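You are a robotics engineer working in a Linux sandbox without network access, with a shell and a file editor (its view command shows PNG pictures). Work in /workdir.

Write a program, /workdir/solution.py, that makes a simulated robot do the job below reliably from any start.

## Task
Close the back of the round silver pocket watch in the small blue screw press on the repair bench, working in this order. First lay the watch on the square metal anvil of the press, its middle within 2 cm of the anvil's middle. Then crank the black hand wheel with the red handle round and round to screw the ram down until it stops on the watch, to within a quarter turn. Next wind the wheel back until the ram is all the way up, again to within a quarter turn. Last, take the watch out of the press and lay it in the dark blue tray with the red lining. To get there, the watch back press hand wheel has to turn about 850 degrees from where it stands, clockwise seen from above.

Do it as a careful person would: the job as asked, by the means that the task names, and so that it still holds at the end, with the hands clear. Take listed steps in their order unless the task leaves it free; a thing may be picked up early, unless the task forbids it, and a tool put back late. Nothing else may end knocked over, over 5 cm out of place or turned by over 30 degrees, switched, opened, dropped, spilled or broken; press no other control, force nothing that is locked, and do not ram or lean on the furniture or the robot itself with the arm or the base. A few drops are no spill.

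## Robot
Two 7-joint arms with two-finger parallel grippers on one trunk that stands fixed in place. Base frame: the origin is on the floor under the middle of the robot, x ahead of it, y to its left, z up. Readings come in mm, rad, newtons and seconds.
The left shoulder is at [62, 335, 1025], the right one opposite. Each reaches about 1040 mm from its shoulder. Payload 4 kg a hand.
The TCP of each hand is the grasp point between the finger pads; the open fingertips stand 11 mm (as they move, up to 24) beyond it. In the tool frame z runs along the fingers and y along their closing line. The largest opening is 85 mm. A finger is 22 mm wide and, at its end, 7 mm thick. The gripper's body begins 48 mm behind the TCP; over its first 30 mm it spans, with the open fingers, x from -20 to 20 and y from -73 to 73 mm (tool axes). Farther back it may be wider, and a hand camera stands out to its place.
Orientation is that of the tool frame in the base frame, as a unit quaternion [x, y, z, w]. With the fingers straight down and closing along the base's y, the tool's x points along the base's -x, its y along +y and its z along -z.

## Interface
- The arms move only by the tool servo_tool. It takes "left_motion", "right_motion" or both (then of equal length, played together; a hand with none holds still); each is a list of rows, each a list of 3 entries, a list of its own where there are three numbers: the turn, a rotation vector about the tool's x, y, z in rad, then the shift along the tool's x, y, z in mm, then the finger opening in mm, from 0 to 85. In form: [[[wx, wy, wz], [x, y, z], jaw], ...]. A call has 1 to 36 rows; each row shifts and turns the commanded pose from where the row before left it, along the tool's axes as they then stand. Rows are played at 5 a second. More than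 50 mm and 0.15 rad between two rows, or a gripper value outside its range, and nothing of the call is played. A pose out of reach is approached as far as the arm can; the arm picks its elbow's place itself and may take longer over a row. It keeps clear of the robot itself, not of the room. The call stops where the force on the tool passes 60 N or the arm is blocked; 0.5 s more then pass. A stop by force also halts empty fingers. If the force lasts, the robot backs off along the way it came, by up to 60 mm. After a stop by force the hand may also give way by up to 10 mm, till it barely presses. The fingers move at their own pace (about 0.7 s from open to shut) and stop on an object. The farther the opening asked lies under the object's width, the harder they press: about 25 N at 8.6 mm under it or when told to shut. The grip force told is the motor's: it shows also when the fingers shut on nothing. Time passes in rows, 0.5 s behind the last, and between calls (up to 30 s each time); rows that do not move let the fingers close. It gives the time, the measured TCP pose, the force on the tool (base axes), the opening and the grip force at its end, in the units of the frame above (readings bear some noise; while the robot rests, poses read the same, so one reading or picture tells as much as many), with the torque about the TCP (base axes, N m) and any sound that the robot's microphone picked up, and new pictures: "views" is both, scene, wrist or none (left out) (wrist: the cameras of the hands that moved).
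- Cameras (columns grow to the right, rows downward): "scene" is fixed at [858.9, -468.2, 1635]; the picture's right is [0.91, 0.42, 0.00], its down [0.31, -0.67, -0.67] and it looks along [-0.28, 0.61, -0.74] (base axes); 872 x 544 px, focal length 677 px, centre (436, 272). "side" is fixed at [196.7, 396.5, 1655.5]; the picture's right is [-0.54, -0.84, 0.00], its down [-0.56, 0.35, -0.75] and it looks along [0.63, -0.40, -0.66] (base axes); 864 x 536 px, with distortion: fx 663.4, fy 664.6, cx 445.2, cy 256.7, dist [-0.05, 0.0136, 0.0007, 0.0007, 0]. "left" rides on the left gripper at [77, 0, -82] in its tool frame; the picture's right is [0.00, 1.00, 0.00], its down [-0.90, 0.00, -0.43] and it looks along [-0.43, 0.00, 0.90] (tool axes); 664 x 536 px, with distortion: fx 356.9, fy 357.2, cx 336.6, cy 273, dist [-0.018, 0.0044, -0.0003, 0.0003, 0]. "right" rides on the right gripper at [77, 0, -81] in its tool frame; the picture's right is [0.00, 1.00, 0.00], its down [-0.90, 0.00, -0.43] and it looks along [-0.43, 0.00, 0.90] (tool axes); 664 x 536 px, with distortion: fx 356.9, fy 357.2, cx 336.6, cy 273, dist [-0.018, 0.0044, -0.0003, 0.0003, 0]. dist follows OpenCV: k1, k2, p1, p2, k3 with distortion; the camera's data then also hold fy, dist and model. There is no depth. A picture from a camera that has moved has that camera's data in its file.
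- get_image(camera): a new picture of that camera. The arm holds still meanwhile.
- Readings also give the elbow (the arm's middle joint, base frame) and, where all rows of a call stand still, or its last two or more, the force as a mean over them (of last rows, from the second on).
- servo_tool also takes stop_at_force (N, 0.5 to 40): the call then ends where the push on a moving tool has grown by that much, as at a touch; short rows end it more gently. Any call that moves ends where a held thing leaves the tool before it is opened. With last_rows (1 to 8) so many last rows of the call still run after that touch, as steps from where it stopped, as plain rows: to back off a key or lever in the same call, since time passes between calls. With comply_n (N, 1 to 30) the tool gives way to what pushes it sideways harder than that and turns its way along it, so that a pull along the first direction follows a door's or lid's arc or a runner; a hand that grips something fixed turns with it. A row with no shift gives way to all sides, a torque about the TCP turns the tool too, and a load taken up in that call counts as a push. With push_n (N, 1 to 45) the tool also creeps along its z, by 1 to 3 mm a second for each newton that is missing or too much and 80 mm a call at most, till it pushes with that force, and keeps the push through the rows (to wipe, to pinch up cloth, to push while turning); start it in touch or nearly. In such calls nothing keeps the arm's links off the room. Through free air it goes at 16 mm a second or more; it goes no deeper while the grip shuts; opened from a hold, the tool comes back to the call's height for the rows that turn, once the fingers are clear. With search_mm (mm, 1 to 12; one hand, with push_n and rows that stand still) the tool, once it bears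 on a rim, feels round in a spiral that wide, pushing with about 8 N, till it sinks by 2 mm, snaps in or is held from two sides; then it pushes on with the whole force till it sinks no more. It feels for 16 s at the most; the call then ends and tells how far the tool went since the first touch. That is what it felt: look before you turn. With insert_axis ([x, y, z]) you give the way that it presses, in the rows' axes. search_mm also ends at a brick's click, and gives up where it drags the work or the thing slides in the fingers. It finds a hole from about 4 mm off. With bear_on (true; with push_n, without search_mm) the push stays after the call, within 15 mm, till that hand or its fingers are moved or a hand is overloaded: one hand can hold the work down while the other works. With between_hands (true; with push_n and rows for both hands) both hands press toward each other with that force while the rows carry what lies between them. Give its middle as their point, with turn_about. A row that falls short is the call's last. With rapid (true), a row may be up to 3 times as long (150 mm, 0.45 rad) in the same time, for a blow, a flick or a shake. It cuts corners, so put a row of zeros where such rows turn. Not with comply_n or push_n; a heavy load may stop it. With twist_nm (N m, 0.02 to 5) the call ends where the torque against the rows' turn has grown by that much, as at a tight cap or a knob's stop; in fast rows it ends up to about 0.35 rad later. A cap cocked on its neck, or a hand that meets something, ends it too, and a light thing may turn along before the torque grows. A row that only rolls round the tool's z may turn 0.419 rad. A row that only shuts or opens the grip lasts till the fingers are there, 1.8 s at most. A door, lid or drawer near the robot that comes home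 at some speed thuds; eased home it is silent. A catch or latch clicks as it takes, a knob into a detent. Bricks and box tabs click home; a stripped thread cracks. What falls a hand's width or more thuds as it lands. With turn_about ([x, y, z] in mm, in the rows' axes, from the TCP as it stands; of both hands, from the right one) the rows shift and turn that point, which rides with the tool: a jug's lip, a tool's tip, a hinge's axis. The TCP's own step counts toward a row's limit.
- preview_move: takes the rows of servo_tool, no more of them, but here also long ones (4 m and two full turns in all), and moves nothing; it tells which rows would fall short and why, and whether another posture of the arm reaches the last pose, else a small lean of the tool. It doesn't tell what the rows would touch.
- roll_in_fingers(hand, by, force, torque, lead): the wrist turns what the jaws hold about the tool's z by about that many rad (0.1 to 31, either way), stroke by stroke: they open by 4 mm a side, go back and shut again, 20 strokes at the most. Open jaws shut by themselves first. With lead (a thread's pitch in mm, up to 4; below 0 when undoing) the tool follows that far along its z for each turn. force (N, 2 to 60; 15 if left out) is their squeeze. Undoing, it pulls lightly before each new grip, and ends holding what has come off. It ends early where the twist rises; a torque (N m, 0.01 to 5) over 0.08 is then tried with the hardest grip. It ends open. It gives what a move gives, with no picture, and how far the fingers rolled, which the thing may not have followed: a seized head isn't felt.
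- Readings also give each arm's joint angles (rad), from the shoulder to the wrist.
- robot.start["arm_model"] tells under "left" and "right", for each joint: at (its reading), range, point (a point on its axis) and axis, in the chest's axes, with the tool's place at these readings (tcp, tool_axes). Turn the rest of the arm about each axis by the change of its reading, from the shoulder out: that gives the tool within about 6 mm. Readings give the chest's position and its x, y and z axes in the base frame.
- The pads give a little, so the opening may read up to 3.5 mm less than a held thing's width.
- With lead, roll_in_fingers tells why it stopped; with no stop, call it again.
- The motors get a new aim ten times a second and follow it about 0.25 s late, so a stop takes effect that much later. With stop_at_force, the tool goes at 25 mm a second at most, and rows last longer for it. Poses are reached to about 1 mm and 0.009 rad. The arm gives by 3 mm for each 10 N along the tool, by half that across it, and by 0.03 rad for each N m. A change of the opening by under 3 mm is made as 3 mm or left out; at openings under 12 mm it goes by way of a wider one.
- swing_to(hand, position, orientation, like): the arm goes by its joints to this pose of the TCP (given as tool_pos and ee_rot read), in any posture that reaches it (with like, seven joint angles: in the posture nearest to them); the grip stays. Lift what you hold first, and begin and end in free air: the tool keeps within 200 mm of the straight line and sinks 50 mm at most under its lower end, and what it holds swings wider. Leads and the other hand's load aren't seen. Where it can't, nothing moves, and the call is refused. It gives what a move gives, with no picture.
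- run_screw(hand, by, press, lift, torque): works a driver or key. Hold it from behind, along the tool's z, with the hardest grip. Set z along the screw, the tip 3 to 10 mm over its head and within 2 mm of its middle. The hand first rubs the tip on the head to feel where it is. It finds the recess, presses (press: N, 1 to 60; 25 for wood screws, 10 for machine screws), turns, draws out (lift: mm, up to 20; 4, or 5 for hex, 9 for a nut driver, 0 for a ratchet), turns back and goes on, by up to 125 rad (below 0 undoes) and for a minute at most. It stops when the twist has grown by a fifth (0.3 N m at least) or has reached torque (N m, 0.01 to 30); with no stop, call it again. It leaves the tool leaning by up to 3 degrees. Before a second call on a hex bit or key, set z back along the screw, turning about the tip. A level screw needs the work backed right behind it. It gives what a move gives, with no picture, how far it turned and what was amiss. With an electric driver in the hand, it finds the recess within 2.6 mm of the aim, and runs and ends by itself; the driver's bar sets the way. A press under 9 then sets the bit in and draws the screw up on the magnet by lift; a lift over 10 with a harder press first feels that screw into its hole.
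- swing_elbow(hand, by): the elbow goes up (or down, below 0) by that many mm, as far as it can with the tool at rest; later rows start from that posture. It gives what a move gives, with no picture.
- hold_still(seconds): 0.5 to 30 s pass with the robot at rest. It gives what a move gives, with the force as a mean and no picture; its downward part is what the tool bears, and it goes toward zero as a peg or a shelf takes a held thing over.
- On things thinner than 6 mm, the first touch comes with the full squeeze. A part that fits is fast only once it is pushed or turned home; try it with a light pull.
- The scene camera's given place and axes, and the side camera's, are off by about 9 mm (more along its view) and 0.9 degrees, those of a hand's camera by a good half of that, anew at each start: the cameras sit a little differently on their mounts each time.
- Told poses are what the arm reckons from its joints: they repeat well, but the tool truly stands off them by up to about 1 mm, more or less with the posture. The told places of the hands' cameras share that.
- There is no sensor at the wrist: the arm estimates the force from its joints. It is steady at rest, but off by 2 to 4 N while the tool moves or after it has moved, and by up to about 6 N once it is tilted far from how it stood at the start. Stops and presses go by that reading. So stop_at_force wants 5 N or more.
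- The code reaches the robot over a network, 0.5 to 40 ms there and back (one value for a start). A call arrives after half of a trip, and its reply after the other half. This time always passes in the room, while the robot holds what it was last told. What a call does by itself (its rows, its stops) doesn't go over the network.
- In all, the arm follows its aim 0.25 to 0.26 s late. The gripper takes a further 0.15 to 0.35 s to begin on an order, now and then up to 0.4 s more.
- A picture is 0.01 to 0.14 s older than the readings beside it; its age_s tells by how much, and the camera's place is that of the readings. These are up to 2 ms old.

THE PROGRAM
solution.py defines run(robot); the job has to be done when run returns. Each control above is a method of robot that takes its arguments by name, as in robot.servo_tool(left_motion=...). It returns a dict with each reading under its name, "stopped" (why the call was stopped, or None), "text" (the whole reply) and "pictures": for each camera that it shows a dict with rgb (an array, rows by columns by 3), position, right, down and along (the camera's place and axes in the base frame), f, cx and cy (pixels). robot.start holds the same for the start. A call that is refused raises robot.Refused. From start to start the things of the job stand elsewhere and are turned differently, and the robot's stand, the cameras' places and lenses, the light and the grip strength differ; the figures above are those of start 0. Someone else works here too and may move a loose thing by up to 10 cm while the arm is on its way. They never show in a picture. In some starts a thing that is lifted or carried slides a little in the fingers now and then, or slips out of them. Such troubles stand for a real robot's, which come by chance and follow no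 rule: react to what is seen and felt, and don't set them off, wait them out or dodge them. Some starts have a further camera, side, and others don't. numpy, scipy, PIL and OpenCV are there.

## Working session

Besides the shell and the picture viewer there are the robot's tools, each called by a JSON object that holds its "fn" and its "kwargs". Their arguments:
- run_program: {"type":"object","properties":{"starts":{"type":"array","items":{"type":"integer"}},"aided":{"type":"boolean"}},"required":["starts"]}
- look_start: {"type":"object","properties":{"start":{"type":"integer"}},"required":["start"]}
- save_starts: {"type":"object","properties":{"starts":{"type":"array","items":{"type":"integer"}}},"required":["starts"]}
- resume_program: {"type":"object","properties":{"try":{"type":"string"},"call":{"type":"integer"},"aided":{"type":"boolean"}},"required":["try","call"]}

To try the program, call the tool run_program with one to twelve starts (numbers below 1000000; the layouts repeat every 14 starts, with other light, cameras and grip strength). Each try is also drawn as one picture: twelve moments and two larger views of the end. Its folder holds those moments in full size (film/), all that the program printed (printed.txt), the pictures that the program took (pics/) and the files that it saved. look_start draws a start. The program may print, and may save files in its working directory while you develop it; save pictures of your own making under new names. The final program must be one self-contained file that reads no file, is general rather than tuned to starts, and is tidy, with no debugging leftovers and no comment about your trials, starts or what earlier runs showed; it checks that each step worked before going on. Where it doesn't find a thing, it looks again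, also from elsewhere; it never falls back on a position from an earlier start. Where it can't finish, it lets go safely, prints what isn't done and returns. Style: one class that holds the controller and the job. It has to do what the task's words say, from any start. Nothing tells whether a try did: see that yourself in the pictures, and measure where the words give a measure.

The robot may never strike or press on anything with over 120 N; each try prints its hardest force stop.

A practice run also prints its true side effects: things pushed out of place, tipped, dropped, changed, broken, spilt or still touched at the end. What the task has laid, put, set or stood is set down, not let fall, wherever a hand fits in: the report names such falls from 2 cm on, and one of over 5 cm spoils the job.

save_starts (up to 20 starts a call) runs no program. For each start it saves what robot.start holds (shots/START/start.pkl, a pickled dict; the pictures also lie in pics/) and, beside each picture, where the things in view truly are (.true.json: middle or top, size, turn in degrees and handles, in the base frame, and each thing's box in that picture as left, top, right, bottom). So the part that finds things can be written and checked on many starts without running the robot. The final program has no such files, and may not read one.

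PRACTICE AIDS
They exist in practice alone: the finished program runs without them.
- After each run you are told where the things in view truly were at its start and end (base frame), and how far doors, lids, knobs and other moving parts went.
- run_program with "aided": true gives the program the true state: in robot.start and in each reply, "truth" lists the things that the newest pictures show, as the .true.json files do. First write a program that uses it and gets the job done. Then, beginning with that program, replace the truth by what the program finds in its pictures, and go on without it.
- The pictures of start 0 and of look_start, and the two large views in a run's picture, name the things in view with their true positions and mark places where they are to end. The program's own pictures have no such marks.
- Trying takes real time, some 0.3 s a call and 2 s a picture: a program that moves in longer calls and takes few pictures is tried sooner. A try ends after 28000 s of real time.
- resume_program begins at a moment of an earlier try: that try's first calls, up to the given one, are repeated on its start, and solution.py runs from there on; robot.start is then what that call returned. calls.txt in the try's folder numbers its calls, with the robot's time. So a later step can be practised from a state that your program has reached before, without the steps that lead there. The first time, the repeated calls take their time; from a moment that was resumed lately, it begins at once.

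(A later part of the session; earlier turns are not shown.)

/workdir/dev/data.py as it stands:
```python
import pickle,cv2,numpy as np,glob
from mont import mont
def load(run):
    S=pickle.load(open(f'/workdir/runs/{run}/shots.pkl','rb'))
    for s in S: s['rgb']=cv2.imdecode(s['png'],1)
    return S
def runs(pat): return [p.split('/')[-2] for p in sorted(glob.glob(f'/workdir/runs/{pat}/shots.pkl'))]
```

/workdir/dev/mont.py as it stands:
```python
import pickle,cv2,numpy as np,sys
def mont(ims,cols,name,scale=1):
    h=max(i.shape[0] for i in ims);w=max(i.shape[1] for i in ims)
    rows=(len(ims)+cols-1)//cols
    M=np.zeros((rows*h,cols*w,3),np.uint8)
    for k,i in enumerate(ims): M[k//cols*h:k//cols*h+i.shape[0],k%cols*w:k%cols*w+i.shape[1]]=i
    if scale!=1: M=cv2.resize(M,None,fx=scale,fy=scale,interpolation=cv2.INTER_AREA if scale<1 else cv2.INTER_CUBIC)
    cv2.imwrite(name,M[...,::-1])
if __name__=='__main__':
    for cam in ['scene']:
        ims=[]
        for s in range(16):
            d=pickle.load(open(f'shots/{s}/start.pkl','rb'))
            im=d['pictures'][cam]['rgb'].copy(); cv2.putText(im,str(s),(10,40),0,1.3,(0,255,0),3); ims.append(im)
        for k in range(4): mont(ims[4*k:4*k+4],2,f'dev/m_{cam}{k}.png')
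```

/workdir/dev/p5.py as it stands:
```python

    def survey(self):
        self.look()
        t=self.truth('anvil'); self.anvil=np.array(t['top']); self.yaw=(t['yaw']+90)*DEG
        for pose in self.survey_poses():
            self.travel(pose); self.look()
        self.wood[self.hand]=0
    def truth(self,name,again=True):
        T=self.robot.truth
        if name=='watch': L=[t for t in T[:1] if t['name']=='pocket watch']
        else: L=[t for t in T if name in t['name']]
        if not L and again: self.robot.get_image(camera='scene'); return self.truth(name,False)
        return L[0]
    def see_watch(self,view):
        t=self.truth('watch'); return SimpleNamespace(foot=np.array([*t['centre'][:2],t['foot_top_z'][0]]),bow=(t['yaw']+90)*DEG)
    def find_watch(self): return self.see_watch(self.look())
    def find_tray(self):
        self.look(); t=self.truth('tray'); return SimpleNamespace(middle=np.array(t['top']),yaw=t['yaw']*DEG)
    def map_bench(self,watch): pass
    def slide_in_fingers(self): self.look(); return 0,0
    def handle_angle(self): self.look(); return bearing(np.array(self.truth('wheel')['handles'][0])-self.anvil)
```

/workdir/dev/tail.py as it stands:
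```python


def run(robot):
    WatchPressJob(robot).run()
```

View /workdir/dev/a.png

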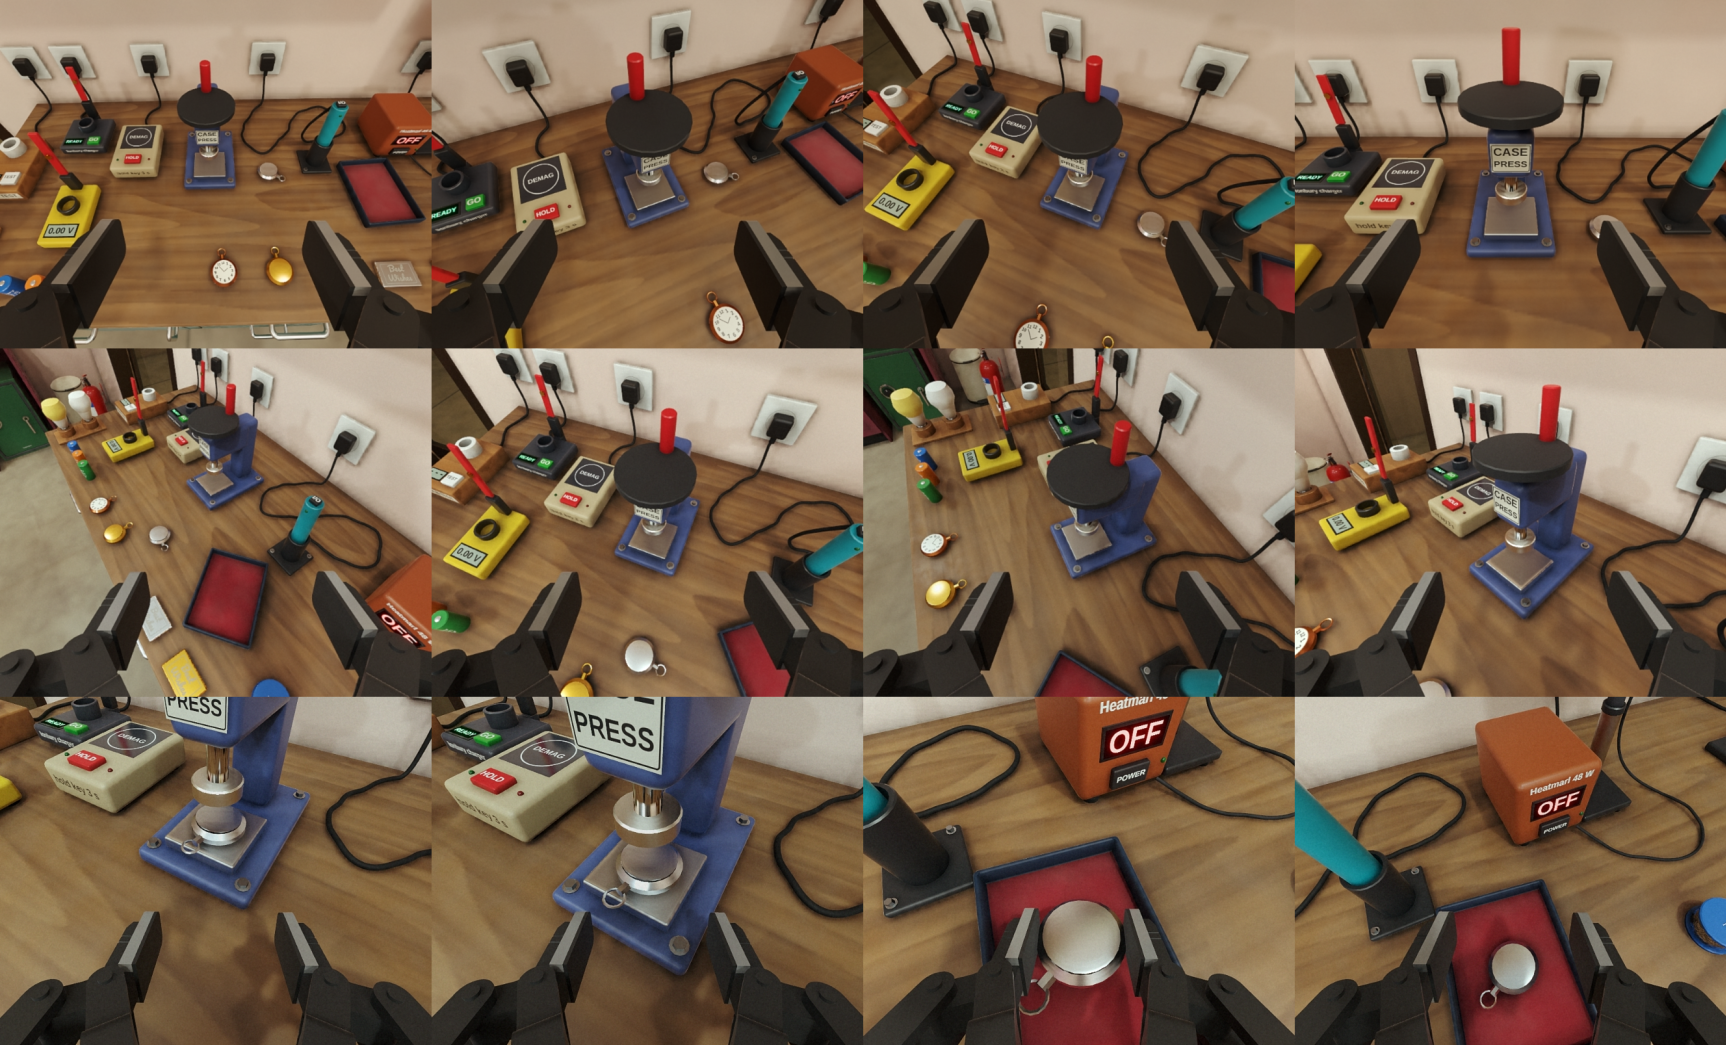

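```bash
cd /workdir/dev && wc -l p1.py p2.py p4.py p5.py harness.py tail.py data.py st.py && cat p1.py p2.py
```

```text
  150 p1.py
  117 p2.py
  417 p4.py
   21 p5.py
   34 harness.py
    4 tail.py
    7 data.py
   15 st.py
  765 total
"""Close the back of the silver pocket watch in the screw press, then lay it in the tray.

Lengths are in mm and angles in rad. A pose is a pair (position, axes). A heading is a level
direction; a tilt is how far the fingers lean toward it from straight down, hand camera on top.
"""
from itertools import product
from types import SimpleNamespace

import cv2
import numpy as np
from scipy.optimize import least_squares
from scipy.spatial.transform import Rotation

DEG = np.pi / 180
UP = np.array([0.0, 0.0, 1.0])
HANDS = ("left", "right")

# The press, from the middle of the anvil's top: x toward the column, z up.
ANVIL_HALF, ANVIL_HEIGHT = 35.0, 28.0
BASE = ((-57.0, -56.0, -28.0), (115.0, 56.0, -12.0))
COLUMN = ((50.0, -23.0, -12.0), (96.0, 23.0, 145.0))
HEAD = ((-25.0, -23.0, 85.0), (60.0, 23.0, 140.0))
RAM_RADIUS, RAM_LOW = 20.0, 37.0
WHEEL_RADIUS, WHEEL_LOW, WHEEL_HIGH = 50.0, 154.0, 164.0
CRANK_RADIUS, HANDLE_RADIUS, HANDLE_TOP = 40.0, 9.0, 219.0

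TURN_DOWN = 850 * DEG

WATCH_WIDTH, WATCH_HEIGHT, FACE_RADIUS, FACE_HEIGHT = 47.5, 13.0, 20.5, 12.0
BOW_REACH, BOW_RADIUS, BOW_HEIGHT = 36.0, 6.7, 6.5
LINING_HALF, LINING_HEIGHT, RIM_WIDTH, RIM_HEIGHT = np.array([74.0, 54.0]), 4.0, 6.0, 20.0

UPPER_ARM, FOREARM, WRIST_TO_TCP = 421.0, 314.0, 310.0
# On the bench the hand's underside must clear low things; in the press its camera must clear the wheel.
BENCH_TILT, PRESS_TILT, CRANK_TILT = 55 * DEG, 63 * DEG, 68 * DEG
JAW_WIDE, JAW_AROUND_WATCH, JAW_ON_WATCH, JAW_AROUND_HANDLE, JAW_ON_HANDLE = 85, 62, 32, 42, 15
CARRY_HEIGHT, HOVER, STAND_OFF = ANVIL_HEIGHT + 11, 110.0, 115.0
MAP_CELL = 4.0
MAP_X, MAP_Y = np.arange(-400, 200, MAP_CELL), np.arange(-700, 700, MAP_CELL)


def wrap(angle):
    return (angle + np.pi) % (2 * np.pi) - np.pi


def unit(vector):
    return vector / np.linalg.norm(vector, axis=-1, keepdims=True)


def ramp(value, zero, one):
    return np.clip((value - zero) / (one - zero), 0, 1)


def level(heading):
    """Level unit vectors for one heading or an array of them."""
    return np.stack([np.cos(heading), np.sin(heading), np.zeros_like(heading)], -1)


def bearing(vector):
    return np.arctan2(vector[..., 1], vector[..., 0])


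def turn(rotation_vector):
    return cv2.Rodrigues(np.asarray(rotation_vector, float))[0]


def turn_of(matrix):
    return Rotation.from_matrix(matrix).as_rotvec()


def ring(radius, height, count):
    return radius * level(np.arange(count) * 2 * np.pi / count) + height * UP


def lattice(xs, ys, zs):
    return np.stack(np.meshgrid(xs, ys, zs, indexing="ij"), -1).reshape(-1, 3).astype(float)


def make_view(picture, mount):
    """A picture's camera data and colour maps. `mount` corrects the camera's told place."""
    rgb = cv2.GaussianBlur(np.asarray(picture["rgb"], np.float32), (0, 0), 0.8)
    log = np.log(rgb + 8)
    r, g, b = np.moveaxis(log, 2, 0)
    return SimpleNamespace(
        rgb=rgb, log=log, mount=mount,
        eye=np.array(picture["position"], float),
        axes=np.column_stack([picture["right"], picture["down"], picture["along"]]),
        focal=np.array([picture["f"], picture.get("fy", picture["f"])]),
        centre=np.array([picture["cx"], picture["cy"]]) - 0.5,
        dist=picture.get("dist", np.zeros(5)),
        blue=ramp(b - r, 0.0, 0.25) * ramp(b - g, 0.0, 0.2),
        red=ramp(r - g, 0.6, 0.9) * ramp(g - b, 0.45, 0.25),
        black=ramp(rgb.max(2), 125, 95) * ramp(np.abs(r - b), 0.5, 0.3))


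def project(view, points):
    """Pixel coordinates of base-frame points; far outside for points the camera can't see."""
    local = ((points - view.eye) @ view.axes - view.mount[:3]) @ turn(view.mount[3:])
    x, y = np.moveaxis(np.clip(local[..., :2] / np.maximum(local[..., 2:], 1e-3), -2, 2), -1, 0)
    k1, k2, p1, p2, k3 = view.dist
    r2 = x * x + y * y
    gain = 1 + r2 * (k1 + r2 * (k2 + r2 * k3))
    bent = [x * gain + 2 * p1 * x * y + p2 * (r2 + 2 * x * x),
            y * gain + 2 * p2 * x * y + p1 * (r2 + 2 * y * y)]
    return np.stack(bent, -1) * view.focal + view.centre


def sample(image, pixels):
    """Interpolated image values at an array of pixel coordinates; zero outside the image."""
    count = pixels.size // 2
    sheet = np.resize(pixels.astype(np.float32), (count // 512 + 1, 512, 2))
    values = cv2.remap(image, sheet, None, cv2.INTER_LINEAR).reshape(-1, *image.shape[2:])
    return values[:count].reshape(pixels.shape[:-1] + image.shape[2:])


def press_likeness(view, middles, yaw):
    """How well (up to 1) the colours of a view fit a press at each of some anvil middles."""
    def share(image, points):
        return sample(image, project(view, middles[:, None] + points @ turn(yaw * UP).T))
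    frame = np.vstack([lattice([-49, -15, 15, 50, 85], [-49, 49], [-18]),
                       lattice([-50, 108], [-25, 0, 25], [-18]), lattice([-14, 30], [-17, 17], [98]),
                       lattice([88], [-16, 16], [15, 70, 130])])
    other = np.vstack([lattice([-26, 10], [-27, 27], [0]), lattice([-40, 20, 80], [-66, 66], [-20]),
                       lattice([-67, 126], [-45, 45], [-20]), lattice([108], [0], [70, 130])])
    handle = share(view.red, ring(CRANK_RADIUS, 176, 18)) + share(view.red, ring(CRANK_RADIUS, 216, 18))
    wheel = (share(view.black, ring(WHEEL_RADIUS - 6, WHEEL_HIGH - 5, 12))
             - 0.6 * share(view.black, ring(WHEEL_RADIUS + 10, WHEEL_HIGH - 5, 12))).mean(1)
    body = share(view.blue, frame).mean(1) - 0.7 * share(view.blue, other).mean(1)
    return 0.55 * body + 0.3 * wheel + 0.075 * handle.max(1)


def search_press(views):
    """The rough anvil middle and yaw that fit the views best, and the best single likeness."""
    middles = lattice(np.arange(0, 1200, 12), np.arange(-1100, 1100, 12), np.arange(820, 941, 20))
    hint = np.zeros(len(middles))
    for view in views:
        blue, black, red = (sample(cv2.GaussianBlur(image, (0, 0), blur), project(view, middles + z * UP))
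                            for image, blur, z in ((view.blue, 20, 10), (view.black, 7, 160),
                                                   (view.red, 20, 195)))
        hint += np.minimum(blue, 0.35) * black * np.minimum(red, 0.03)
    middles = middles[np.argsort(-hint)[:1500]]
    yaws = np.arange(-120, 121, 15) * DEG
    for step in (6, 3, 1.5):
        scores = np.array([[press_likeness(view, middles, yaw) for view in views] for yaw in yaws])
        total = (np.maximum(scores, 0) ** 2).sum(1)
        i, j = np.unravel_index(total.argmax(), total.shape)
        best = middles[j], yaws[i], scores[i, :, j].max()
        span = np.arange(-3, 4) * step
        middles, yaws = middles[j] + lattice(span, span, span), yaws[i] + span * DEG
    return best


def tool_axes(heading, tilt):
    z = level(heading) * np.sin(tilt) - UP * np.cos(tilt)
    x = level(heading) * np.cos(tilt) + UP * np.sin(tilt)
    return np.column_stack([x, np.cross(z, x), z])


def shifted(pose, back=0.0, up=0.0):
    """The pose drawn back against its heading and raised."""
    return pose[0] - back * level(bearing(pose[1][:, 2])) + up * UP, pose[1]


def watch_pose(foot, heading, tilt):
    """The pose whose lower fingertip corners pinch a watch that rests on the point `foot`."""
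    axes = tool_axes(heading, tilt)
    return foot + 4 * level(heading) + 2 * UP - axes @ [-11, 0, 21], axes


def looking_pose(target, heading, tilt, distance):
    axes = tool_axes(heading, tilt)
    return target - axes @ (np.array([77, 0, -82]) + distance * np.array([-0.43, 0, 0.9])), axes


def subdivide(poses, step, step_turn):
    """The straight path through some poses, in steps of limited length."""
    path = [poses[0]]
    for (p0, axes0), (p1, axes1) in zip(poses, poses[1:]):
        swing = turn_of(axes0.T @ axes1)
        count = int(max(np.linalg.norm(p1 - p0) / step, np.linalg.norm(swing) / step_turn)) + 1
        path += [(p0 + (p1 - p0) * t, axes0 @ turn(swing * t)) for t in np.arange(1, count + 1) / count]
    return path


def finger_points(jaw):
    """Points on the +y finger and its links, in the tool frame."""
    tip, y = np.interp(jaw, [16, 48, 66, 85], [24, 21, 17, 11]), jaw / 2
    return np.vstack([lattice([-11, 11], [y, y + 7], [tip]),
                      lattice([-11, 11], [y, y + 13], [tip - 10, tip - 22, tip - 34]),
                      lattice([-19, 19], [y, y + 27], [tip - 46]),
                      lattice([-19, 19], [15, 40, 56 + 0.2 * jaw], [-55, -70, -88])])


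def hand_points(jaw):
    """Points on the whole hand with its camera and wrist, in the tool frame."""
    fingers = finger_points(jaw)
    boxes = [lattice([-55], [-18, 0, 18], [-84, -102, -120]), lattice([85], [-16, 16], [-84]),
             lattice([60, 95], [-16, 0, 16], [-104]), lattice([45, 78], [-50, 0, 50], [-142])]
    barrel = [ring(38 if z > -170 else 48, z, 8) for z in range(-105, -360, -40)]
    return np.vstack([fingers, fingers * [1, -1, 1], *boxes, *barrel])


def press_distance(points):
    """Signed distance from points in the press frame to the press, without its handle."""
    anvil = ((-ANVIL_HALF, -ANVIL_HALF, -ANVIL_HEIGHT), (ANVIL_HALF, ANVIL_HALF, 0))
    gaps = [np.maximum(low - points, points - high) for low, high in (BASE, COLUMN, HEAD, anvil)]
    out, z = np.hypot(points[..., 0], points[..., 1]), points[..., 2]
    for radius, low, high in ((WHEEL_RADIUS, WHEEL_LOW, WHEEL_HIGH), (RAM_RADIUS, RAM_LOW, WHEEL_LOW)):
        gaps.append(np.stack([out - radius, np.maximum(low - z, z - high)], -1))
    return np.min([np.linalg.norm(np.maximum(gap, 0), axis=-1) + np.minimum(gap.max(-1), 0)
                   for gap in gaps], axis=0)


def make_arm(start, hand):
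    model, chest = start["arm_model"][hand], np.array(start["chest position"])
    return SimpleNamespace(
        at=np.array(model["at"]), limits=np.array(model["range"]), axes=unit(np.array(model["axis"])),
        points=model["point"] + chest, shoulder=model["point"][1] + chest,
        tcp=model["tcp"] + chest, tool=np.transpose(model["tool_axes"]))


def forward(arm, joints):
    """The tool's pose, and a point on each joint's axis with its direction."""
    rotation, shift, points, axes = np.eye(3), np.zeros(3), [], []
    for point, axis, angle in zip(arm.points, arm.axes, joints - arm.at):
        points.append(rotation @ point + shift)
        axes.append(rotation @ axis)
        rotation = rotation @ turn(axis * angle)
        shift = points[-1] - rotation @ point
    return rotation @ arm.tcp + shift, rotation @ arm.tool, np.array(points), np.array(axes)


def postures(arm, pose):
    """Joint angles that reach a pose: elbow up at several leans, with either wrist flip."""
    reach = pose[0] - WRIST_TO_TCP * pose[1][:, 2] - arm.shoulder
    length, line = np.linalg.norm(reach), unit(reach)
    lift = np.arccos((UPPER_ARM ** 2 + length ** 2 - FOREARM ** 2) / (2 * UPPER_ARM * length))
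    side = -np.sign(arm.axes[0, 2])
    for lean in side * np.array([0, -0.4, 0.4, -0.8]):
        hinge = turn(line * lean) @ unit(np.cross(UP, line))
        upper = turn(-hinge * lift) @ line
        frames = [np.column_stack([np.cross(hinge, link), hinge, link])
                  for link in (upper, unit(reach - UPPER_ARM * upper))]
        triples = [Rotation.from_matrix(matrix).as_euler("ZYZ")
                   for matrix in (frames[0], frames[1].T @ pose[1] @ turn(np.pi * UP))]
        shoulders, wrists = ([angles, wrap(angles * [1, -1, 1] + [np.pi, 0, np.pi])] for angles in triples)
        shoulder = min(shoulders, key=lambda angles: abs(angles[2]))
        bend = np.arccos(frames[0][:, 2] @ frames[1][:, 2])
        for wrist in wrists:
            yield np.r_[shoulder, bend, wrist] * [-side, 1, side, 1, side, 1, side]


def leeway(arm, joints, poses):
    """The least room (rad) left to the joints when the arm servos through poses; below 0 it can't."""
    least = np.inf
    for position, axes in subdivide([forward(arm, joints)[:2], *poses], 15, 0.06):
        for _ in range(2):
            tcp, tool, points, hinges = forward(arm, joints)
            miss = np.r_[(position - tcp) / 300, turn_of(axes @ tool.T)]
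            jacobian = np.vstack([np.cross(hinges, tcp - points).T / 300, hinges.T])
            joints = joints + jacobian.T @ np.linalg.solve(jacobian @ jacobian.T + 1e-4 * np.eye(6), miss)
        room = np.minimum(joints - arm.limits[:, 0], arm.limits[:, 1] - joints).min() - 0.1
        elbow_up = (points[3, 2] - min(points[1, 2], points[5, 2]) - 20) / 150
        least = min(least, room, elbow_up, 2 - 100 * np.linalg.norm(miss))
        if least < -0.5:
            break
    return least
```

```bash
cd /workdir/dev && cat p4.py
```

```text
class WatchPressJob:
    """Controller and job. A step that can't be done raises RuntimeError."""

    def __init__(self, robot):
        self.robot = robot
        self.state = robot.start
        self.arms = {hand: make_arm(robot.start, hand) for hand in HANDS}
        self.mounts = {hand: np.zeros(6) for hand in HANDS}
        self.wood = {}
        self.hand = self.aim = None
        self.jaw = JAW_WIDE
        self.anvil = self.yaw = self.tray = None
        self.views, self.discs = [], []
        self.relief = None
        self.press_heading = None

    # ---- The job ----

    def run(self):
        steps = [("lay the watch on the anvil", self.load_press),
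                 ("screw the ram down onto the watch", self.screw_down),
                 ("wind the ram all the way up", self.wind_up),
                 ("lay the watch in the tray", self.unload_press)]
        try:
            self.find_press()
            while steps:
                steps[0][1]()
                print("Done:", steps.pop(0)[0])
        except (RuntimeError, self.robot.Refused) as problem:
            print(f"Stopped: {problem}. Not done:", "; ".join(name for name, _ in steps))
        try:
            self.stand_clear()
        except (RuntimeError, self.robot.Refused) as problem:
            print("The hand is not fully withdrawn:", problem)

    def load_press(self):
        watch = self.find_watch()
        for _ in range(8):
            self.carry(watch, self.anvil_options, self.put_on_anvil)
            watch = self.find_watch()
            if np.linalg.norm(watch.foot - self.anvil) < 13:
                return
        raise RuntimeError("the watch does not lie in the middle of the anvil")

    def screw_down(self):
        turned = self.crank(-1, TURN_DOWN - 90 * DEG, TURN_DOWN + 150 * DEG)
        print(f"The ram stopped after {turned / DEG:.0f} degrees clockwise.")

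    def wind_up(self):
        turned = self.crank(1, TURN_DOWN, 2 * TURN_DOWN)
        print(f"The ram reached its top after {turned / DEG:.0f} degrees back.")
        self.withdraw()

    def unload_press(self):
        self.tray = self.find_tray()
        self.travel(shifted(watch_pose(self.anvil, self.press_heading, PRESS_TILT), STAND_OFF, 10))
        watch = self.find_watch()
        for _ in range(8):
            self.carry(watch, self.tray_options, self.put_in_tray)
            watch = self.find_watch()
            self.tray = self.find_tray()
            if self.tray_distance(watch.foot) < 3 - WATCH_WIDTH / 2:
                return
        raise RuntimeError("the watch does not lie in the tray")

    def stand_clear(self):
        if self.hand:
            if self.holds(WATCH_WIDTH):
                self.set_down(self.bench)
            self.withdraw()
            self.move([self.ready_pose(self.hand)])

    # ---- Carrying the watch ----

    def carry(self, watch, goal_options, put):
        """One try at moving the watch. It ends with an empty hand, however far it got."""
        hand, grasp, goal = self.plan_carry(watch, goal_options)
        self.use_hand(hand)
        self.travel(self.entry(grasp), [grasp, self.carrying(grasp), self.carrying(goal), goal, self.entry(goal)])
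        if self.pick(watch, grasp):
            put(goal)
        if self.holds(WATCH_WIDTH):
            self.set_down(self.bench)
        self.withdraw()

    def pick(self, watch, grasp):
        """Close in on the watch, looking again on the way, and lift it. Tells whether it is held."""
        near = shifted(grasp, 60, 8) if self.in_press(grasp) else shifted(grasp, up=24)
        for pose in (self.entry(grasp), near):
            self.move([pose], JAW_AROUND_WATCH, step=20)
            seen = self.see_watch(self.look())
            if seen is None or np.linalg.norm(seen.foot - watch.foot) > 8:
                return False
        if self.bow_cost(seen, grasp) > self.bow_cost(watch, grasp) + 8:
            return False
        grasp = (grasp[0] + seen.foot - watch.foot, grasp[1])
        self.move([shifted(grasp, up=8 if self.in_press(grasp) else 18), grasp], step=4, force=9)
        if np.linalg.norm(self.pose()[0] - grasp[0]) > 4:
            return False
        self.set_jaw(JAW_ON_WATCH)
        if not self.holds(WATCH_WIDTH):
            self.set_jaw(min(JAW_WIDE, max(JAW_AROUND_WATCH, self.read("finger_gap") + 10)))
            return False
        out = self.carrying(grasp)
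        stopped = self.move([shifted(grasp, up=out[0][2] - grasp[0][2]), out], step=8, force=15)
        return not stopped and self.holds(WATCH_WIDTH)

    def put_on_anvil(self, goal):
        if self.move(self.route(self.carrying(goal)), step=20) or not self.holds(WATCH_WIDTH):
            return
        ahead, above = self.slide_in_fingers()
        goal = shifted(goal, back=np.clip(ahead, -2, 12))
        lift = self.aim[0][2] - goal[0][2] + np.clip(-above - 2, 0, 8)
        if self.move([shifted(goal, 70, lift), shifted(goal, 0, lift)], step=5, force=10):
            if self.holds(WATCH_WIDTH):
                self.move([shifted(goal, STAND_OFF, lift)], step=10)
        else:
            self.set_down(self.anvil[2])
        self.press_heading = bearing(goal[1][:, 2])

    def put_in_tray(self, goal):
        for _ in range(4):
            if self.move(self.route(self.carrying(goal)), step=20) or not self.holds(WATCH_WIDTH):
                return
            before, self.tray = self.tray, self.find_tray()
            if np.linalg.norm(self.tray.middle - before.middle) > 8:
                goal = self.rank(self.hand, self.tray_options())[0][1]
            elif np.linalg.norm((self.aim[0] - goal[0])[:2]) < 5:
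                self.set_down(self.bench + LINING_HEIGHT)
                return

    def set_down(self, height):
        """Lower the watch until it touches, at about the given height, and let go."""
        heading, tilt = bearing(self.aim[1][:, 2]), np.arccos(-self.aim[1][2, 2])
        drop = self.aim[0][2] - watch_pose(height * UP, heading, tilt)[0][2]
        self.move([shifted(self.aim, up=-drop - 2)], step=2, force=6)
        self.set_jaw(JAW_AROUND_WATCH)

    def withdraw(self):
        """Draw the open hand back from the press, or up from the bench."""
        if self.jaw < JAW_AROUND_HANDLE:
            self.set_jaw(JAW_AROUND_WATCH)
        if self.in_press(self.aim):
            ahead = (self.anvil - self.aim[0]) @ level(bearing(self.aim[1][:, 2]))
            self.move([shifted(self.aim, up=7), shifted(self.aim, STAND_OFF + 10 - ahead, 11)], step=12)
        elif self.aim[0][2] < self.bench + HOVER:
            self.move([shifted(self.aim, up=self.bench + HOVER + 25 - self.aim[0][2])], step=15)

    def in_press(self, pose):
        return np.linalg.norm((pose[0] - self.anvil)[:2]) < 72

    def entry(self, pose):
        """Where the empty hand waits before, and goes after, working at a pose."""
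        return shifted(pose, STAND_OFF, 10) if self.in_press(pose) else shifted(pose, up=HOVER)

    def carrying(self, pose):
        """Where the hand holds the watch, just higher than the anvil, before or after a pose."""
        height = self.bench + CARRY_HEIGHT + 22
        return shifted(pose, 90 * self.in_press(pose), height - pose[0][2])

    # ---- Cranking ----

    def crank(self, sense, least, most):
        """Turn the wheel (1: counterclockwise) to its stop, which must lie within the given turns."""
        if not self.holds(2 * HANDLE_RADIUS):
            self.face_wheel()
        angle, turned, stalls = self.handle_angle(), 0.0, 0
        fresh = True
        while turned < most:
            if fresh:
                self.grip_handle(angle)
            stroke = (40 if fresh else 120) * DEG
            arc = angle + sense * np.linspace(0, stroke, int(stroke / (7 * DEG)) + 1)[1:]
            stopped = self.move([self.crank_pose(a, self.aim[1]) for a in arc], force=17, loaded=True)
            gain = wrap(sense * (self.handle_angle() - angle))
            angle, turned = angle + sense * gain, turned + gain
            if fresh and gain < 12 * DEG:
                if turned > least and self.holds(2 * HANDLE_RADIUS):
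                    return turned
                stalls += 1
                if stalls > 3:
                    raise RuntimeError(f"the wheel sticks after {turned / DEG:.0f} degrees")
            fresh = bool(stopped) or gain < stroke - 25 * DEG or not self.holds(2 * HANDLE_RADIUS)
        raise RuntimeError(f"the wheel has met no stop in {turned / DEG:.0f} degrees")

    def crank_pose(self, angle, axes):
        """The hand's pose for a handle angle.

        The handle is fixed to the wheel, so it rolls along a pad while it is pulled or pushed.
        The hand's round is stretched along the fingers to keep up with that.
        """
        ahead, out = level(bearing(axes[:, 2])), level(angle)
        rolled = 1.2 * HANDLE_RADIUS * (out @ ahead) * ahead
        return self.anvil + (HANDLE_TOP - 23) * UP + CRANK_RADIUS * out + rolled - 4 * axes[:, 2], axes

    def face_wheel(self):
        far = self.rank(self.hand, [(0, self.crank_pose(heading, tool_axes(heading, CRANK_TILT)))
                                    for heading in self.headings()])[0][1]
        round_trip = [self.crank_pose(angle, far[1]) for angle in np.arange(9) * np.pi / 4]
        self.travel(shifted(far, 150), round_trip)

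    def grip_handle(self, angle):
        pose = self.crank_pose(angle, self.aim[1])
        self.set_jaw(JAW_AROUND_HANDLE)
        if abs((pose[0] - self.aim[0]) @ pose[1][:, 1]) > 11:
            ahead = (pose[0] - self.aim[0]) @ level(bearing(pose[1][:, 2]))
            self.move([shifted(self.aim, max(0, 55 - ahead)), shifted(pose, 55)], step=15)
        self.move([pose], step=10, force=15)
        self.set_jaw(JAW_ON_HANDLE)

    # ---- Planning ----

    def headings(self):
        return self.yaw + np.arange(-70, 71, 5) * DEG

    def grasp_options(self, watch):
        inside = self.in_press((watch.foot, None))
        options = []
        for heading in self.headings():
            pose = watch_pose(watch.foot, heading, PRESS_TILT if inside else BENCH_TILT)
            cost = self.bow_cost(watch, pose)
            if inside and self.press_heading is not None:
                cost += 15 * abs(wrap(heading - self.press_heading))
            options.append((cost, pose))
        return options

    def anvil_options(self):
        return [(0, shifted(watch_pose(self.anvil, heading, PRESS_TILT), 2)) for heading in self.headings()]

    def tray_options(self):
        options = []
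        for heading, short in product(self.headings(), (0, 20, 40)):
            foot = self.tray.middle - short * level(heading)
            if self.tray_distance(foot) < -32:
                options.append((0.15 * short, watch_pose(foot, heading, BENCH_TILT)))
        return options

    @staticmethod
    def bow_cost(watch, pose):
        """Grows as the watch's bow comes near the fingers' closing line."""
        if watch.bow is None:
            return 0.0
        apart = np.arccos(abs(level(watch.bow) @ pose[1][:, 1]))
        return 3 * ramp(apart, 60 * DEG, 40 * DEG) + 30 * ramp(apart, 42 * DEG, 15 * DEG)

    def rank(self, hand, options):
        """Options (cost, pose) in the order of their cost with reach and obstacles counted in."""
        shoulder, ranked = self.arms[hand].shoulder, []
        for cost, pose in options:
            heading = bearing(pose[1][:, 2])
            reach = np.linalg.norm(pose[0] - WRIST_TO_TCP * pose[1][:, 2] - shoulder)
            cost += 3 * ramp(reach, 660, 722) + 3 * ramp(reach, 340, 280) + 1000 * (not 275 < reach < 726)
            cost += wrap(heading - self.yaw) ** 2 + wrap(heading - bearing(pose[0] - shoulder)) ** 2
            if cost < 1000:
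                cost += self.crowding([self.entry(pose), pose], JAW_AROUND_WATCH)
            ranked.append((cost, pose))
        return sorted(ranked, key=lambda option: option[0])

    def plan_carry(self, watch, goal_options):
        """The hand, the pose to take the watch in and the pose to lay it down in."""
        self.map_bench(watch)
        plans = []
        for hand in HANDS:
            (take, grasp), (lay, goal) = (self.rank(hand, options)[0]
                                          for options in (self.grasp_options(watch), goal_options()))
            plans.append((take + lay + 6 * (hand != self.hand), hand, grasp, goal))
        cost, *plan = min(plans, key=lambda plan: plan[0])
        if cost >= 1000:
            raise RuntimeError("no hand reaches both the watch and its place")
        return plan

    def crowding(self, poses, jaw):
        """A cost for how far the hand would cut into the press or other things along a path."""
        shape = hand_points(jaw)
        points = np.array([p + shape @ axes.T for p, axes in subdivide(poses, 20, 0.1)])
        local = self.to_press(points)
        press = np.max(np.where(local[..., 2] > 20, 6, 1) - press_distance(local))
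        things = np.max(sample(self.relief, self.to_map(points)) + self.bench - points[..., 2])
        return 4 * np.clip(press, 0, 40) + 4 * np.sqrt(np.clip(things, 0, 60))

    def route(self, goal):
        """A way from the present pose to a goal: straight if that is free, else back or over."""
        rise_cost = 0.15 if self.holds(WATCH_WIDTH) else 0.005
        ways = []
        for back, rise in product((0, 60, 120), (0, 50, 120)):
            way = [shifted(self.aim, back, rise), shifted(goal, back, rise), goal] if back or rise else [goal]
            ways.append((self.crowding([self.aim, *way], self.jaw + 20) + 0.01 * back + rise_cost * rise, way))
        return min(ways, key=lambda way: way[0])[1]

    # ---- Moving ----

    def read(self, name):
        return self.state[f"{self.hand}_{name}"]

    def pose(self):
        return np.array(self.read("tool_pos")), Rotation.from_quat(self.read("ee_rot")).as_matrix()

    def holds(self, width):
        return self.jaw < width and -2.0 < self.read("finger_gap") - width < 3.0

    def move(self, poses, jaw=None, step=35, force=None, loaded=False):
        """Servo through poses and tell why the move stopped early, if it did.

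        A loaded hand is bent away from its aim, so its measured pose is not taken for the aim.
        """
        self.jaw = self.jaw if jaw is None else jaw
        position, axes = self.pose()
        off = np.linalg.norm(position - self.aim[0]) > 2 or np.linalg.norm(turn_of(axes.T @ self.aim[1])) > 0.015
        if off and not loaded:
            self.aim = position, axes
        path = subdivide([self.aim, *poses], step, 0.1)
        guard = {"stop_at_force": force} if force else {}
        for first in range(0, len(path) - 1, 36):
            part = path[first:first + 37]
            rows = [[turn_of(axes0.T @ axes1).tolist(), (axes0.T @ (p1 - p0)).tolist(), float(self.jaw)]
                    for (p0, axes0), (p1, axes1) in zip(part, part[1:])]
            self.state = self.robot.servo_tool(**{f"{self.hand}_motion": rows}, **guard)
            self.aim = self.pose() if self.state["stopped"] else part[-1]
            if self.state["stopped"]:
                break
        return self.state["stopped"]

    def set_jaw(self, jaw):
        self.move([self.aim] * 3, jaw, loaded=True)

    def swing(self, pose, like):
        self.state = self.robot.swing_to(
            hand=self.hand, position=pose[0].tolist(), like=[float(angle) for angle in like],
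            orientation=Rotation.from_matrix(pose[1]).as_quat().tolist())
        self.aim = self.pose()
        if self.state["stopped"]:
            raise RuntimeError("the arm was blocked in a swing")

    def ready_pose(self, hand):
        """High over the bench's edge, facing the press: room to change the arm's posture."""
        shoulder = self.arms[hand].shoulder
        heading = bearing(self.anvil - shoulder)
        return shoulder + 480 * level(heading) + 160 * UP, tool_axes(heading, 60 * DEG)

    def travel(self, goal, then=()):
        """Go to a pose in free air, in a posture that can go on through the poses `then`."""
        arm, ready = self.arms[self.hand], self.ready_pose(self.hand)
        way = self.route(goal)
        joints = np.array(self.read("joint angles"))
        room = leeway(arm, joints, [*way, *then])
        if room < 0.1 and not self.holds(WATCH_WIDTH):
            better, posture = self.best_posture([goal, *then])
            if better > room + 0.1:
                self.move([shifted(self.aim, 40, max(0, self.bench + 230 - self.aim[0][2]))])
                self.swing(ready, self.read("joint angles"))
                self.swing(ready, posture)
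                way = self.route(goal)
        self.move(way)

    def best_posture(self, poses):
        arm = self.arms[self.hand]
        scored = [(min(leeway(arm, joints, poses), 0.5), joints)
                  for joints in postures(arm, self.ready_pose(self.hand))]
        return max(scored, key=lambda option: option[0])

    def use_hand(self, hand):
        """Park the other hand in front of its shoulder, bring this one up and survey the press."""
        if hand == self.hand:
            return
        other = HANDS[hand == HANDS[0]]
        if self.hand:
            self.travel(self.ready_pose(other))
        self.hand = other
        self.swing((self.arms[other].shoulder + [310, 0, 200],
                    tool_axes(0.0, 15 * DEG) if other in self.wood else self.pose()[1]), self.read("joint angles"))
        self.hand = hand
        poses = self.survey_poses()
        work = watch_pose(self.anvil, bearing(poses[-1][1][:, 2]), PRESS_TILT)
        self.swing(self.ready_pose(hand), self.best_posture([*poses, shifted(work, STAND_OFF)])[1])
        self.set_jaw(JAW_WIDE)
        if hand not in self.wood:
            self.survey()

    # ---- Seeing ----

    @property
    def bench(self):
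        return self.anvil[2] - ANVIL_HEIGHT

    def to_press(self, points):
        return (points - self.anvil) @ turn(self.yaw * UP)

    def from_press(self, points):
        return self.anvil + points @ turn(self.yaw * UP).T

    def to_map(self, points):
        return (self.to_press(points)[..., 1::-1] - [MAP_Y[0], MAP_X[0]]) / MAP_CELL

    def tray_distance(self, points):
        """How far points lie outside the tray's lining; below 0 within it."""
        local = (points - self.tray.middle) @ turn(self.tray.yaw * UP)
        return (np.abs(local[..., :2]) - LINING_HALF).max(-1)

    def look(self):
        picture = self.robot.get_image(camera=self.hand)["pictures"][self.hand]
        view = make_view(picture, self.mounts[self.hand])
        view.hand, view.pose, view.gap = self.hand, self.pose(), self.read("finger_gap")
        return view

    def find_press(self):
        pictures = self.robot.start["pictures"].values()
        self.anvil, self.yaw, likeness = search_press([make_view(p, np.zeros(6)) for p in pictures])
        self.relief = np.zeros((len(MAP_X), len(MAP_Y)), np.float32)
        self.use_hand(min(HANDS, key=lambda hand: np.linalg.norm(self.anvil - self.arms[hand].shoulder)))

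    def survey_poses(self):
        direct = bearing(self.anvil - self.arms[self.hand].shoulder)
        middle = direct + np.clip(wrap(self.yaw - direct), -12 * DEG, 12 * DEG)
        return [looking_pose(self.anvil + height * UP, middle + aside * DEG, tilt * DEG, distance)
                for aside, tilt, distance, height in ((-22, 56, 390, 30), (22, 56, 390, 30), (0, 76, 290, 65))]
```

```bash
cd /workdir/dev && cat p5.py harness.py tail.py data.py st.py; nproc; free -g; ls ../runs; ls
```

```text
    def survey(self):
        self.look()
        t=self.truth('anvil'); self.anvil=np.array(t['top']); self.yaw=(t['yaw']+90)*DEG
        for pose in self.survey_poses():
            self.travel(pose); self.look()
        self.wood[self.hand]=0
    def truth(self,name,again=True):
        T=self.robot.truth
        if name=='watch': L=[t for t in T[:1] if t['name']=='pocket watch']
        else: L=[t for t in T if name in t['name']]
        if not L and again: self.robot.get_image(camera='scene'); return self.truth(name,False)
        return L[0]
    def see_watch(self,view):
        t=self.truth('watch'); return SimpleNamespace(foot=np.array([*t['centre'][:2],t['foot_top_z'][0]]),bow=(t['yaw']+90)*DEG)
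    def find_watch(self): return self.see_watch(self.look())
    def find_tray(self):
        self.look(); t=self.truth('tray'); return SimpleNamespace(middle=np.array(t['top']),yaw=t['yaw']*DEG)
    def map_bench(self,watch): pass
    def slide_in_fingers(self): self.look(); return 0,0
    def handle_angle(self): self.look(); return bearing(np.array(self.truth('wheel')['handles'][0])-self.anvil)


import pickle, sys, time, traceback
class Spy:
    """development only: logs calls and keeps the pictures"""
    def __init__(s, robot):
        s.r=robot; s.start=robot.start; s.Refused=robot.Refused; s.shots=[]; s.last=robot.start; s.truth=robot.start.get('truth'); s.log=open('log.txt','w')
    def who(s): return '/'.join(f.name for f in traceback.extract_stack()[:-2] if f.name in vars(WatchPressJob) and f.name not in('run','move','look'))
    def note(s,kind,k,r):
        h=k.get('hand') or ('left' if 'left_motion' in k else 'right'); s.last=r
        extra=[l for l in r['text'].split('\n') if not l.startswith(('left_','right_','chest','time','stopped')) and 'joints allow' not in l]
        print(r['time'],s.w,kind,h[0],np.round(r[h+'_tool_pos']).astype(int).tolist(),'F',np.round(r[h+'_contact_force']).astype(int).tolist(),'g',r[h+'_finger_gap'],r[h+'_grasp_force'],'q',np.round(r[h+'_joint angles'],1).tolist(),'ez',int(r[h+'_elbow'][2]),('STOP '+r['stopped'][:110]) if r['stopped'] else '',*extra,file=s.log,flush=True); return r
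    def servo_tool(s,**k): s.w=s.who(); return s.note('',k,s.r.servo_tool(**k))
    def swing_to(s,**k): s.w=s.who(); return s.note('SWING',k,s.r.swing_to(**k))
    def get_image(s,camera):
        r=s.r.get_image(camera=camera); s.truth=r.get('truth'); j=s.job; p=dict(r['pictures'][camera]); w=s.who()
        p['png']=cv2.imencode('.png',p.pop('rgb'))[1]
        s.shots.append(dict(p,cam=camera,tag=w,truth=s.truth,state={k:v for k,v in s.last.items() if k not in('pictures','text')},anvil=j.anvil,yaw=j.yaw,mount=j.mounts.get(camera,np.zeros(6)).copy(),wood=dict(j.wood)))
        print('   pic',len(s.shots)-1,camera,w,[(t['centre'],t['yaw'],t['tilt']) for t in (s.truth or [])[:1] if t['name']=='pocket watch'] or '',file=s.log); return r
def run(robot):
    np.set_printoptions(precision=1,suppress=True,linewidth=200)
    spy=Spy(robot); job=spy.job=WatchPressJob(spy)
    def traced(name):
        f=getattr(job,name)
        def g(*a,**k):
            r=f(*a,**k); o=r
            if name=='plan_carry': o=(r[0],[round(float(wrap(bearing(p[1][:,2])-job.yaw)/DEG)) for p in r[1:]])
            if name=='survey': o=(job.anvil,round(job.yaw/DEG,1),job.mounts[job.hand]*[1,1,1,57.3,57.3,57.3])
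            if name=='handle_angle': o=round(r/DEG)
            print('   ->',name,o,file=spy.log); return r
        setattr(job,name,g)
    for n in('plan_carry','survey','see_watch','find_tray','slide_in_fingers','handle_angle'): traced(n)
    try: job.run()
    finally: pickle.dump(spy.shots,open('shots.pkl','wb')); print('cpu',round(time.process_time()))


def run(robot):
    WatchPressJob(robot).run()
import pickle,cv2,numpy as np,glob
from mont import mont
def load(run):
    S=pickle.load(open(f'/workdir/runs/{run}/shots.pkl','rb'))
    for s in S: s['rgb']=cv2.imdecode(s['png'],1)
    return S
def runs(pat): return [p.split('/')[-2] for p in sorted(glob.glob(f'/workdir/runs/{pat}/shots.pkl'))]
from tr import truth
import numpy as np,pickle
def T(s):
    t=truth(s); A=[x for x in t if 'anvil' in x['name']][0]; Y=[x for x in t if 'tray' in x['name'] and 'top' in x][0]
    import json
    W=json.load(open(f'/workdir/shots/{s}/pics/000_scene.true.json'))['things'][0]
    return np.array(A['top']),A['yaw']+90,np.array(W['centre']),W['yaw'],np.array(Y['top']),Y['yaw']
if __name__=='__main__':
  for l in range(14):
    o=[]
    for s in range(l,60,14):
        A,y,W,wy,Y,ty=T(s); d=pickle.load(open(f'../shots/{s}/start.pkl','rb')); o.append((A[:2].astype(int).tolist(),int(y),len(d['pictures'])))
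    a=np.radians(y); M=np.array([[np.cos(a),np.sin(a)],[-np.sin(a),np.cos(a)]])
    print(l,*o,'W',(M@(W-A)[:2]).round(),'T',(M@(Y-A)[:2]).round())
  print({(d['pictures']['left']['f'],d['pictures']['left']['rgb'].shape) for d in (pickle.load(open(f'../shots/{s}/start.pkl','rb')) for s in range(0,60,6))})
2
               total        used        free      shared  buff/cache   available
Mem:               3           0           3           0           0           3
Swap:              0           0           0
002_start0
003_start0
004_start0
005_start0
008_start1
008_start12
008_start4
008_start58
008_start8
a.png
b.png
cam.py
data.py
dims.py
e1.py
e2.py
e3.py
harness.py
lib.py
m_scene0.png
m_scene1.png
m_scene2.png
m_scene3.png
mont.py
p1.py
p2.py
p4.py
p5.py
st.py
t1.py
t_ik.py
tail.py
tr.py
```

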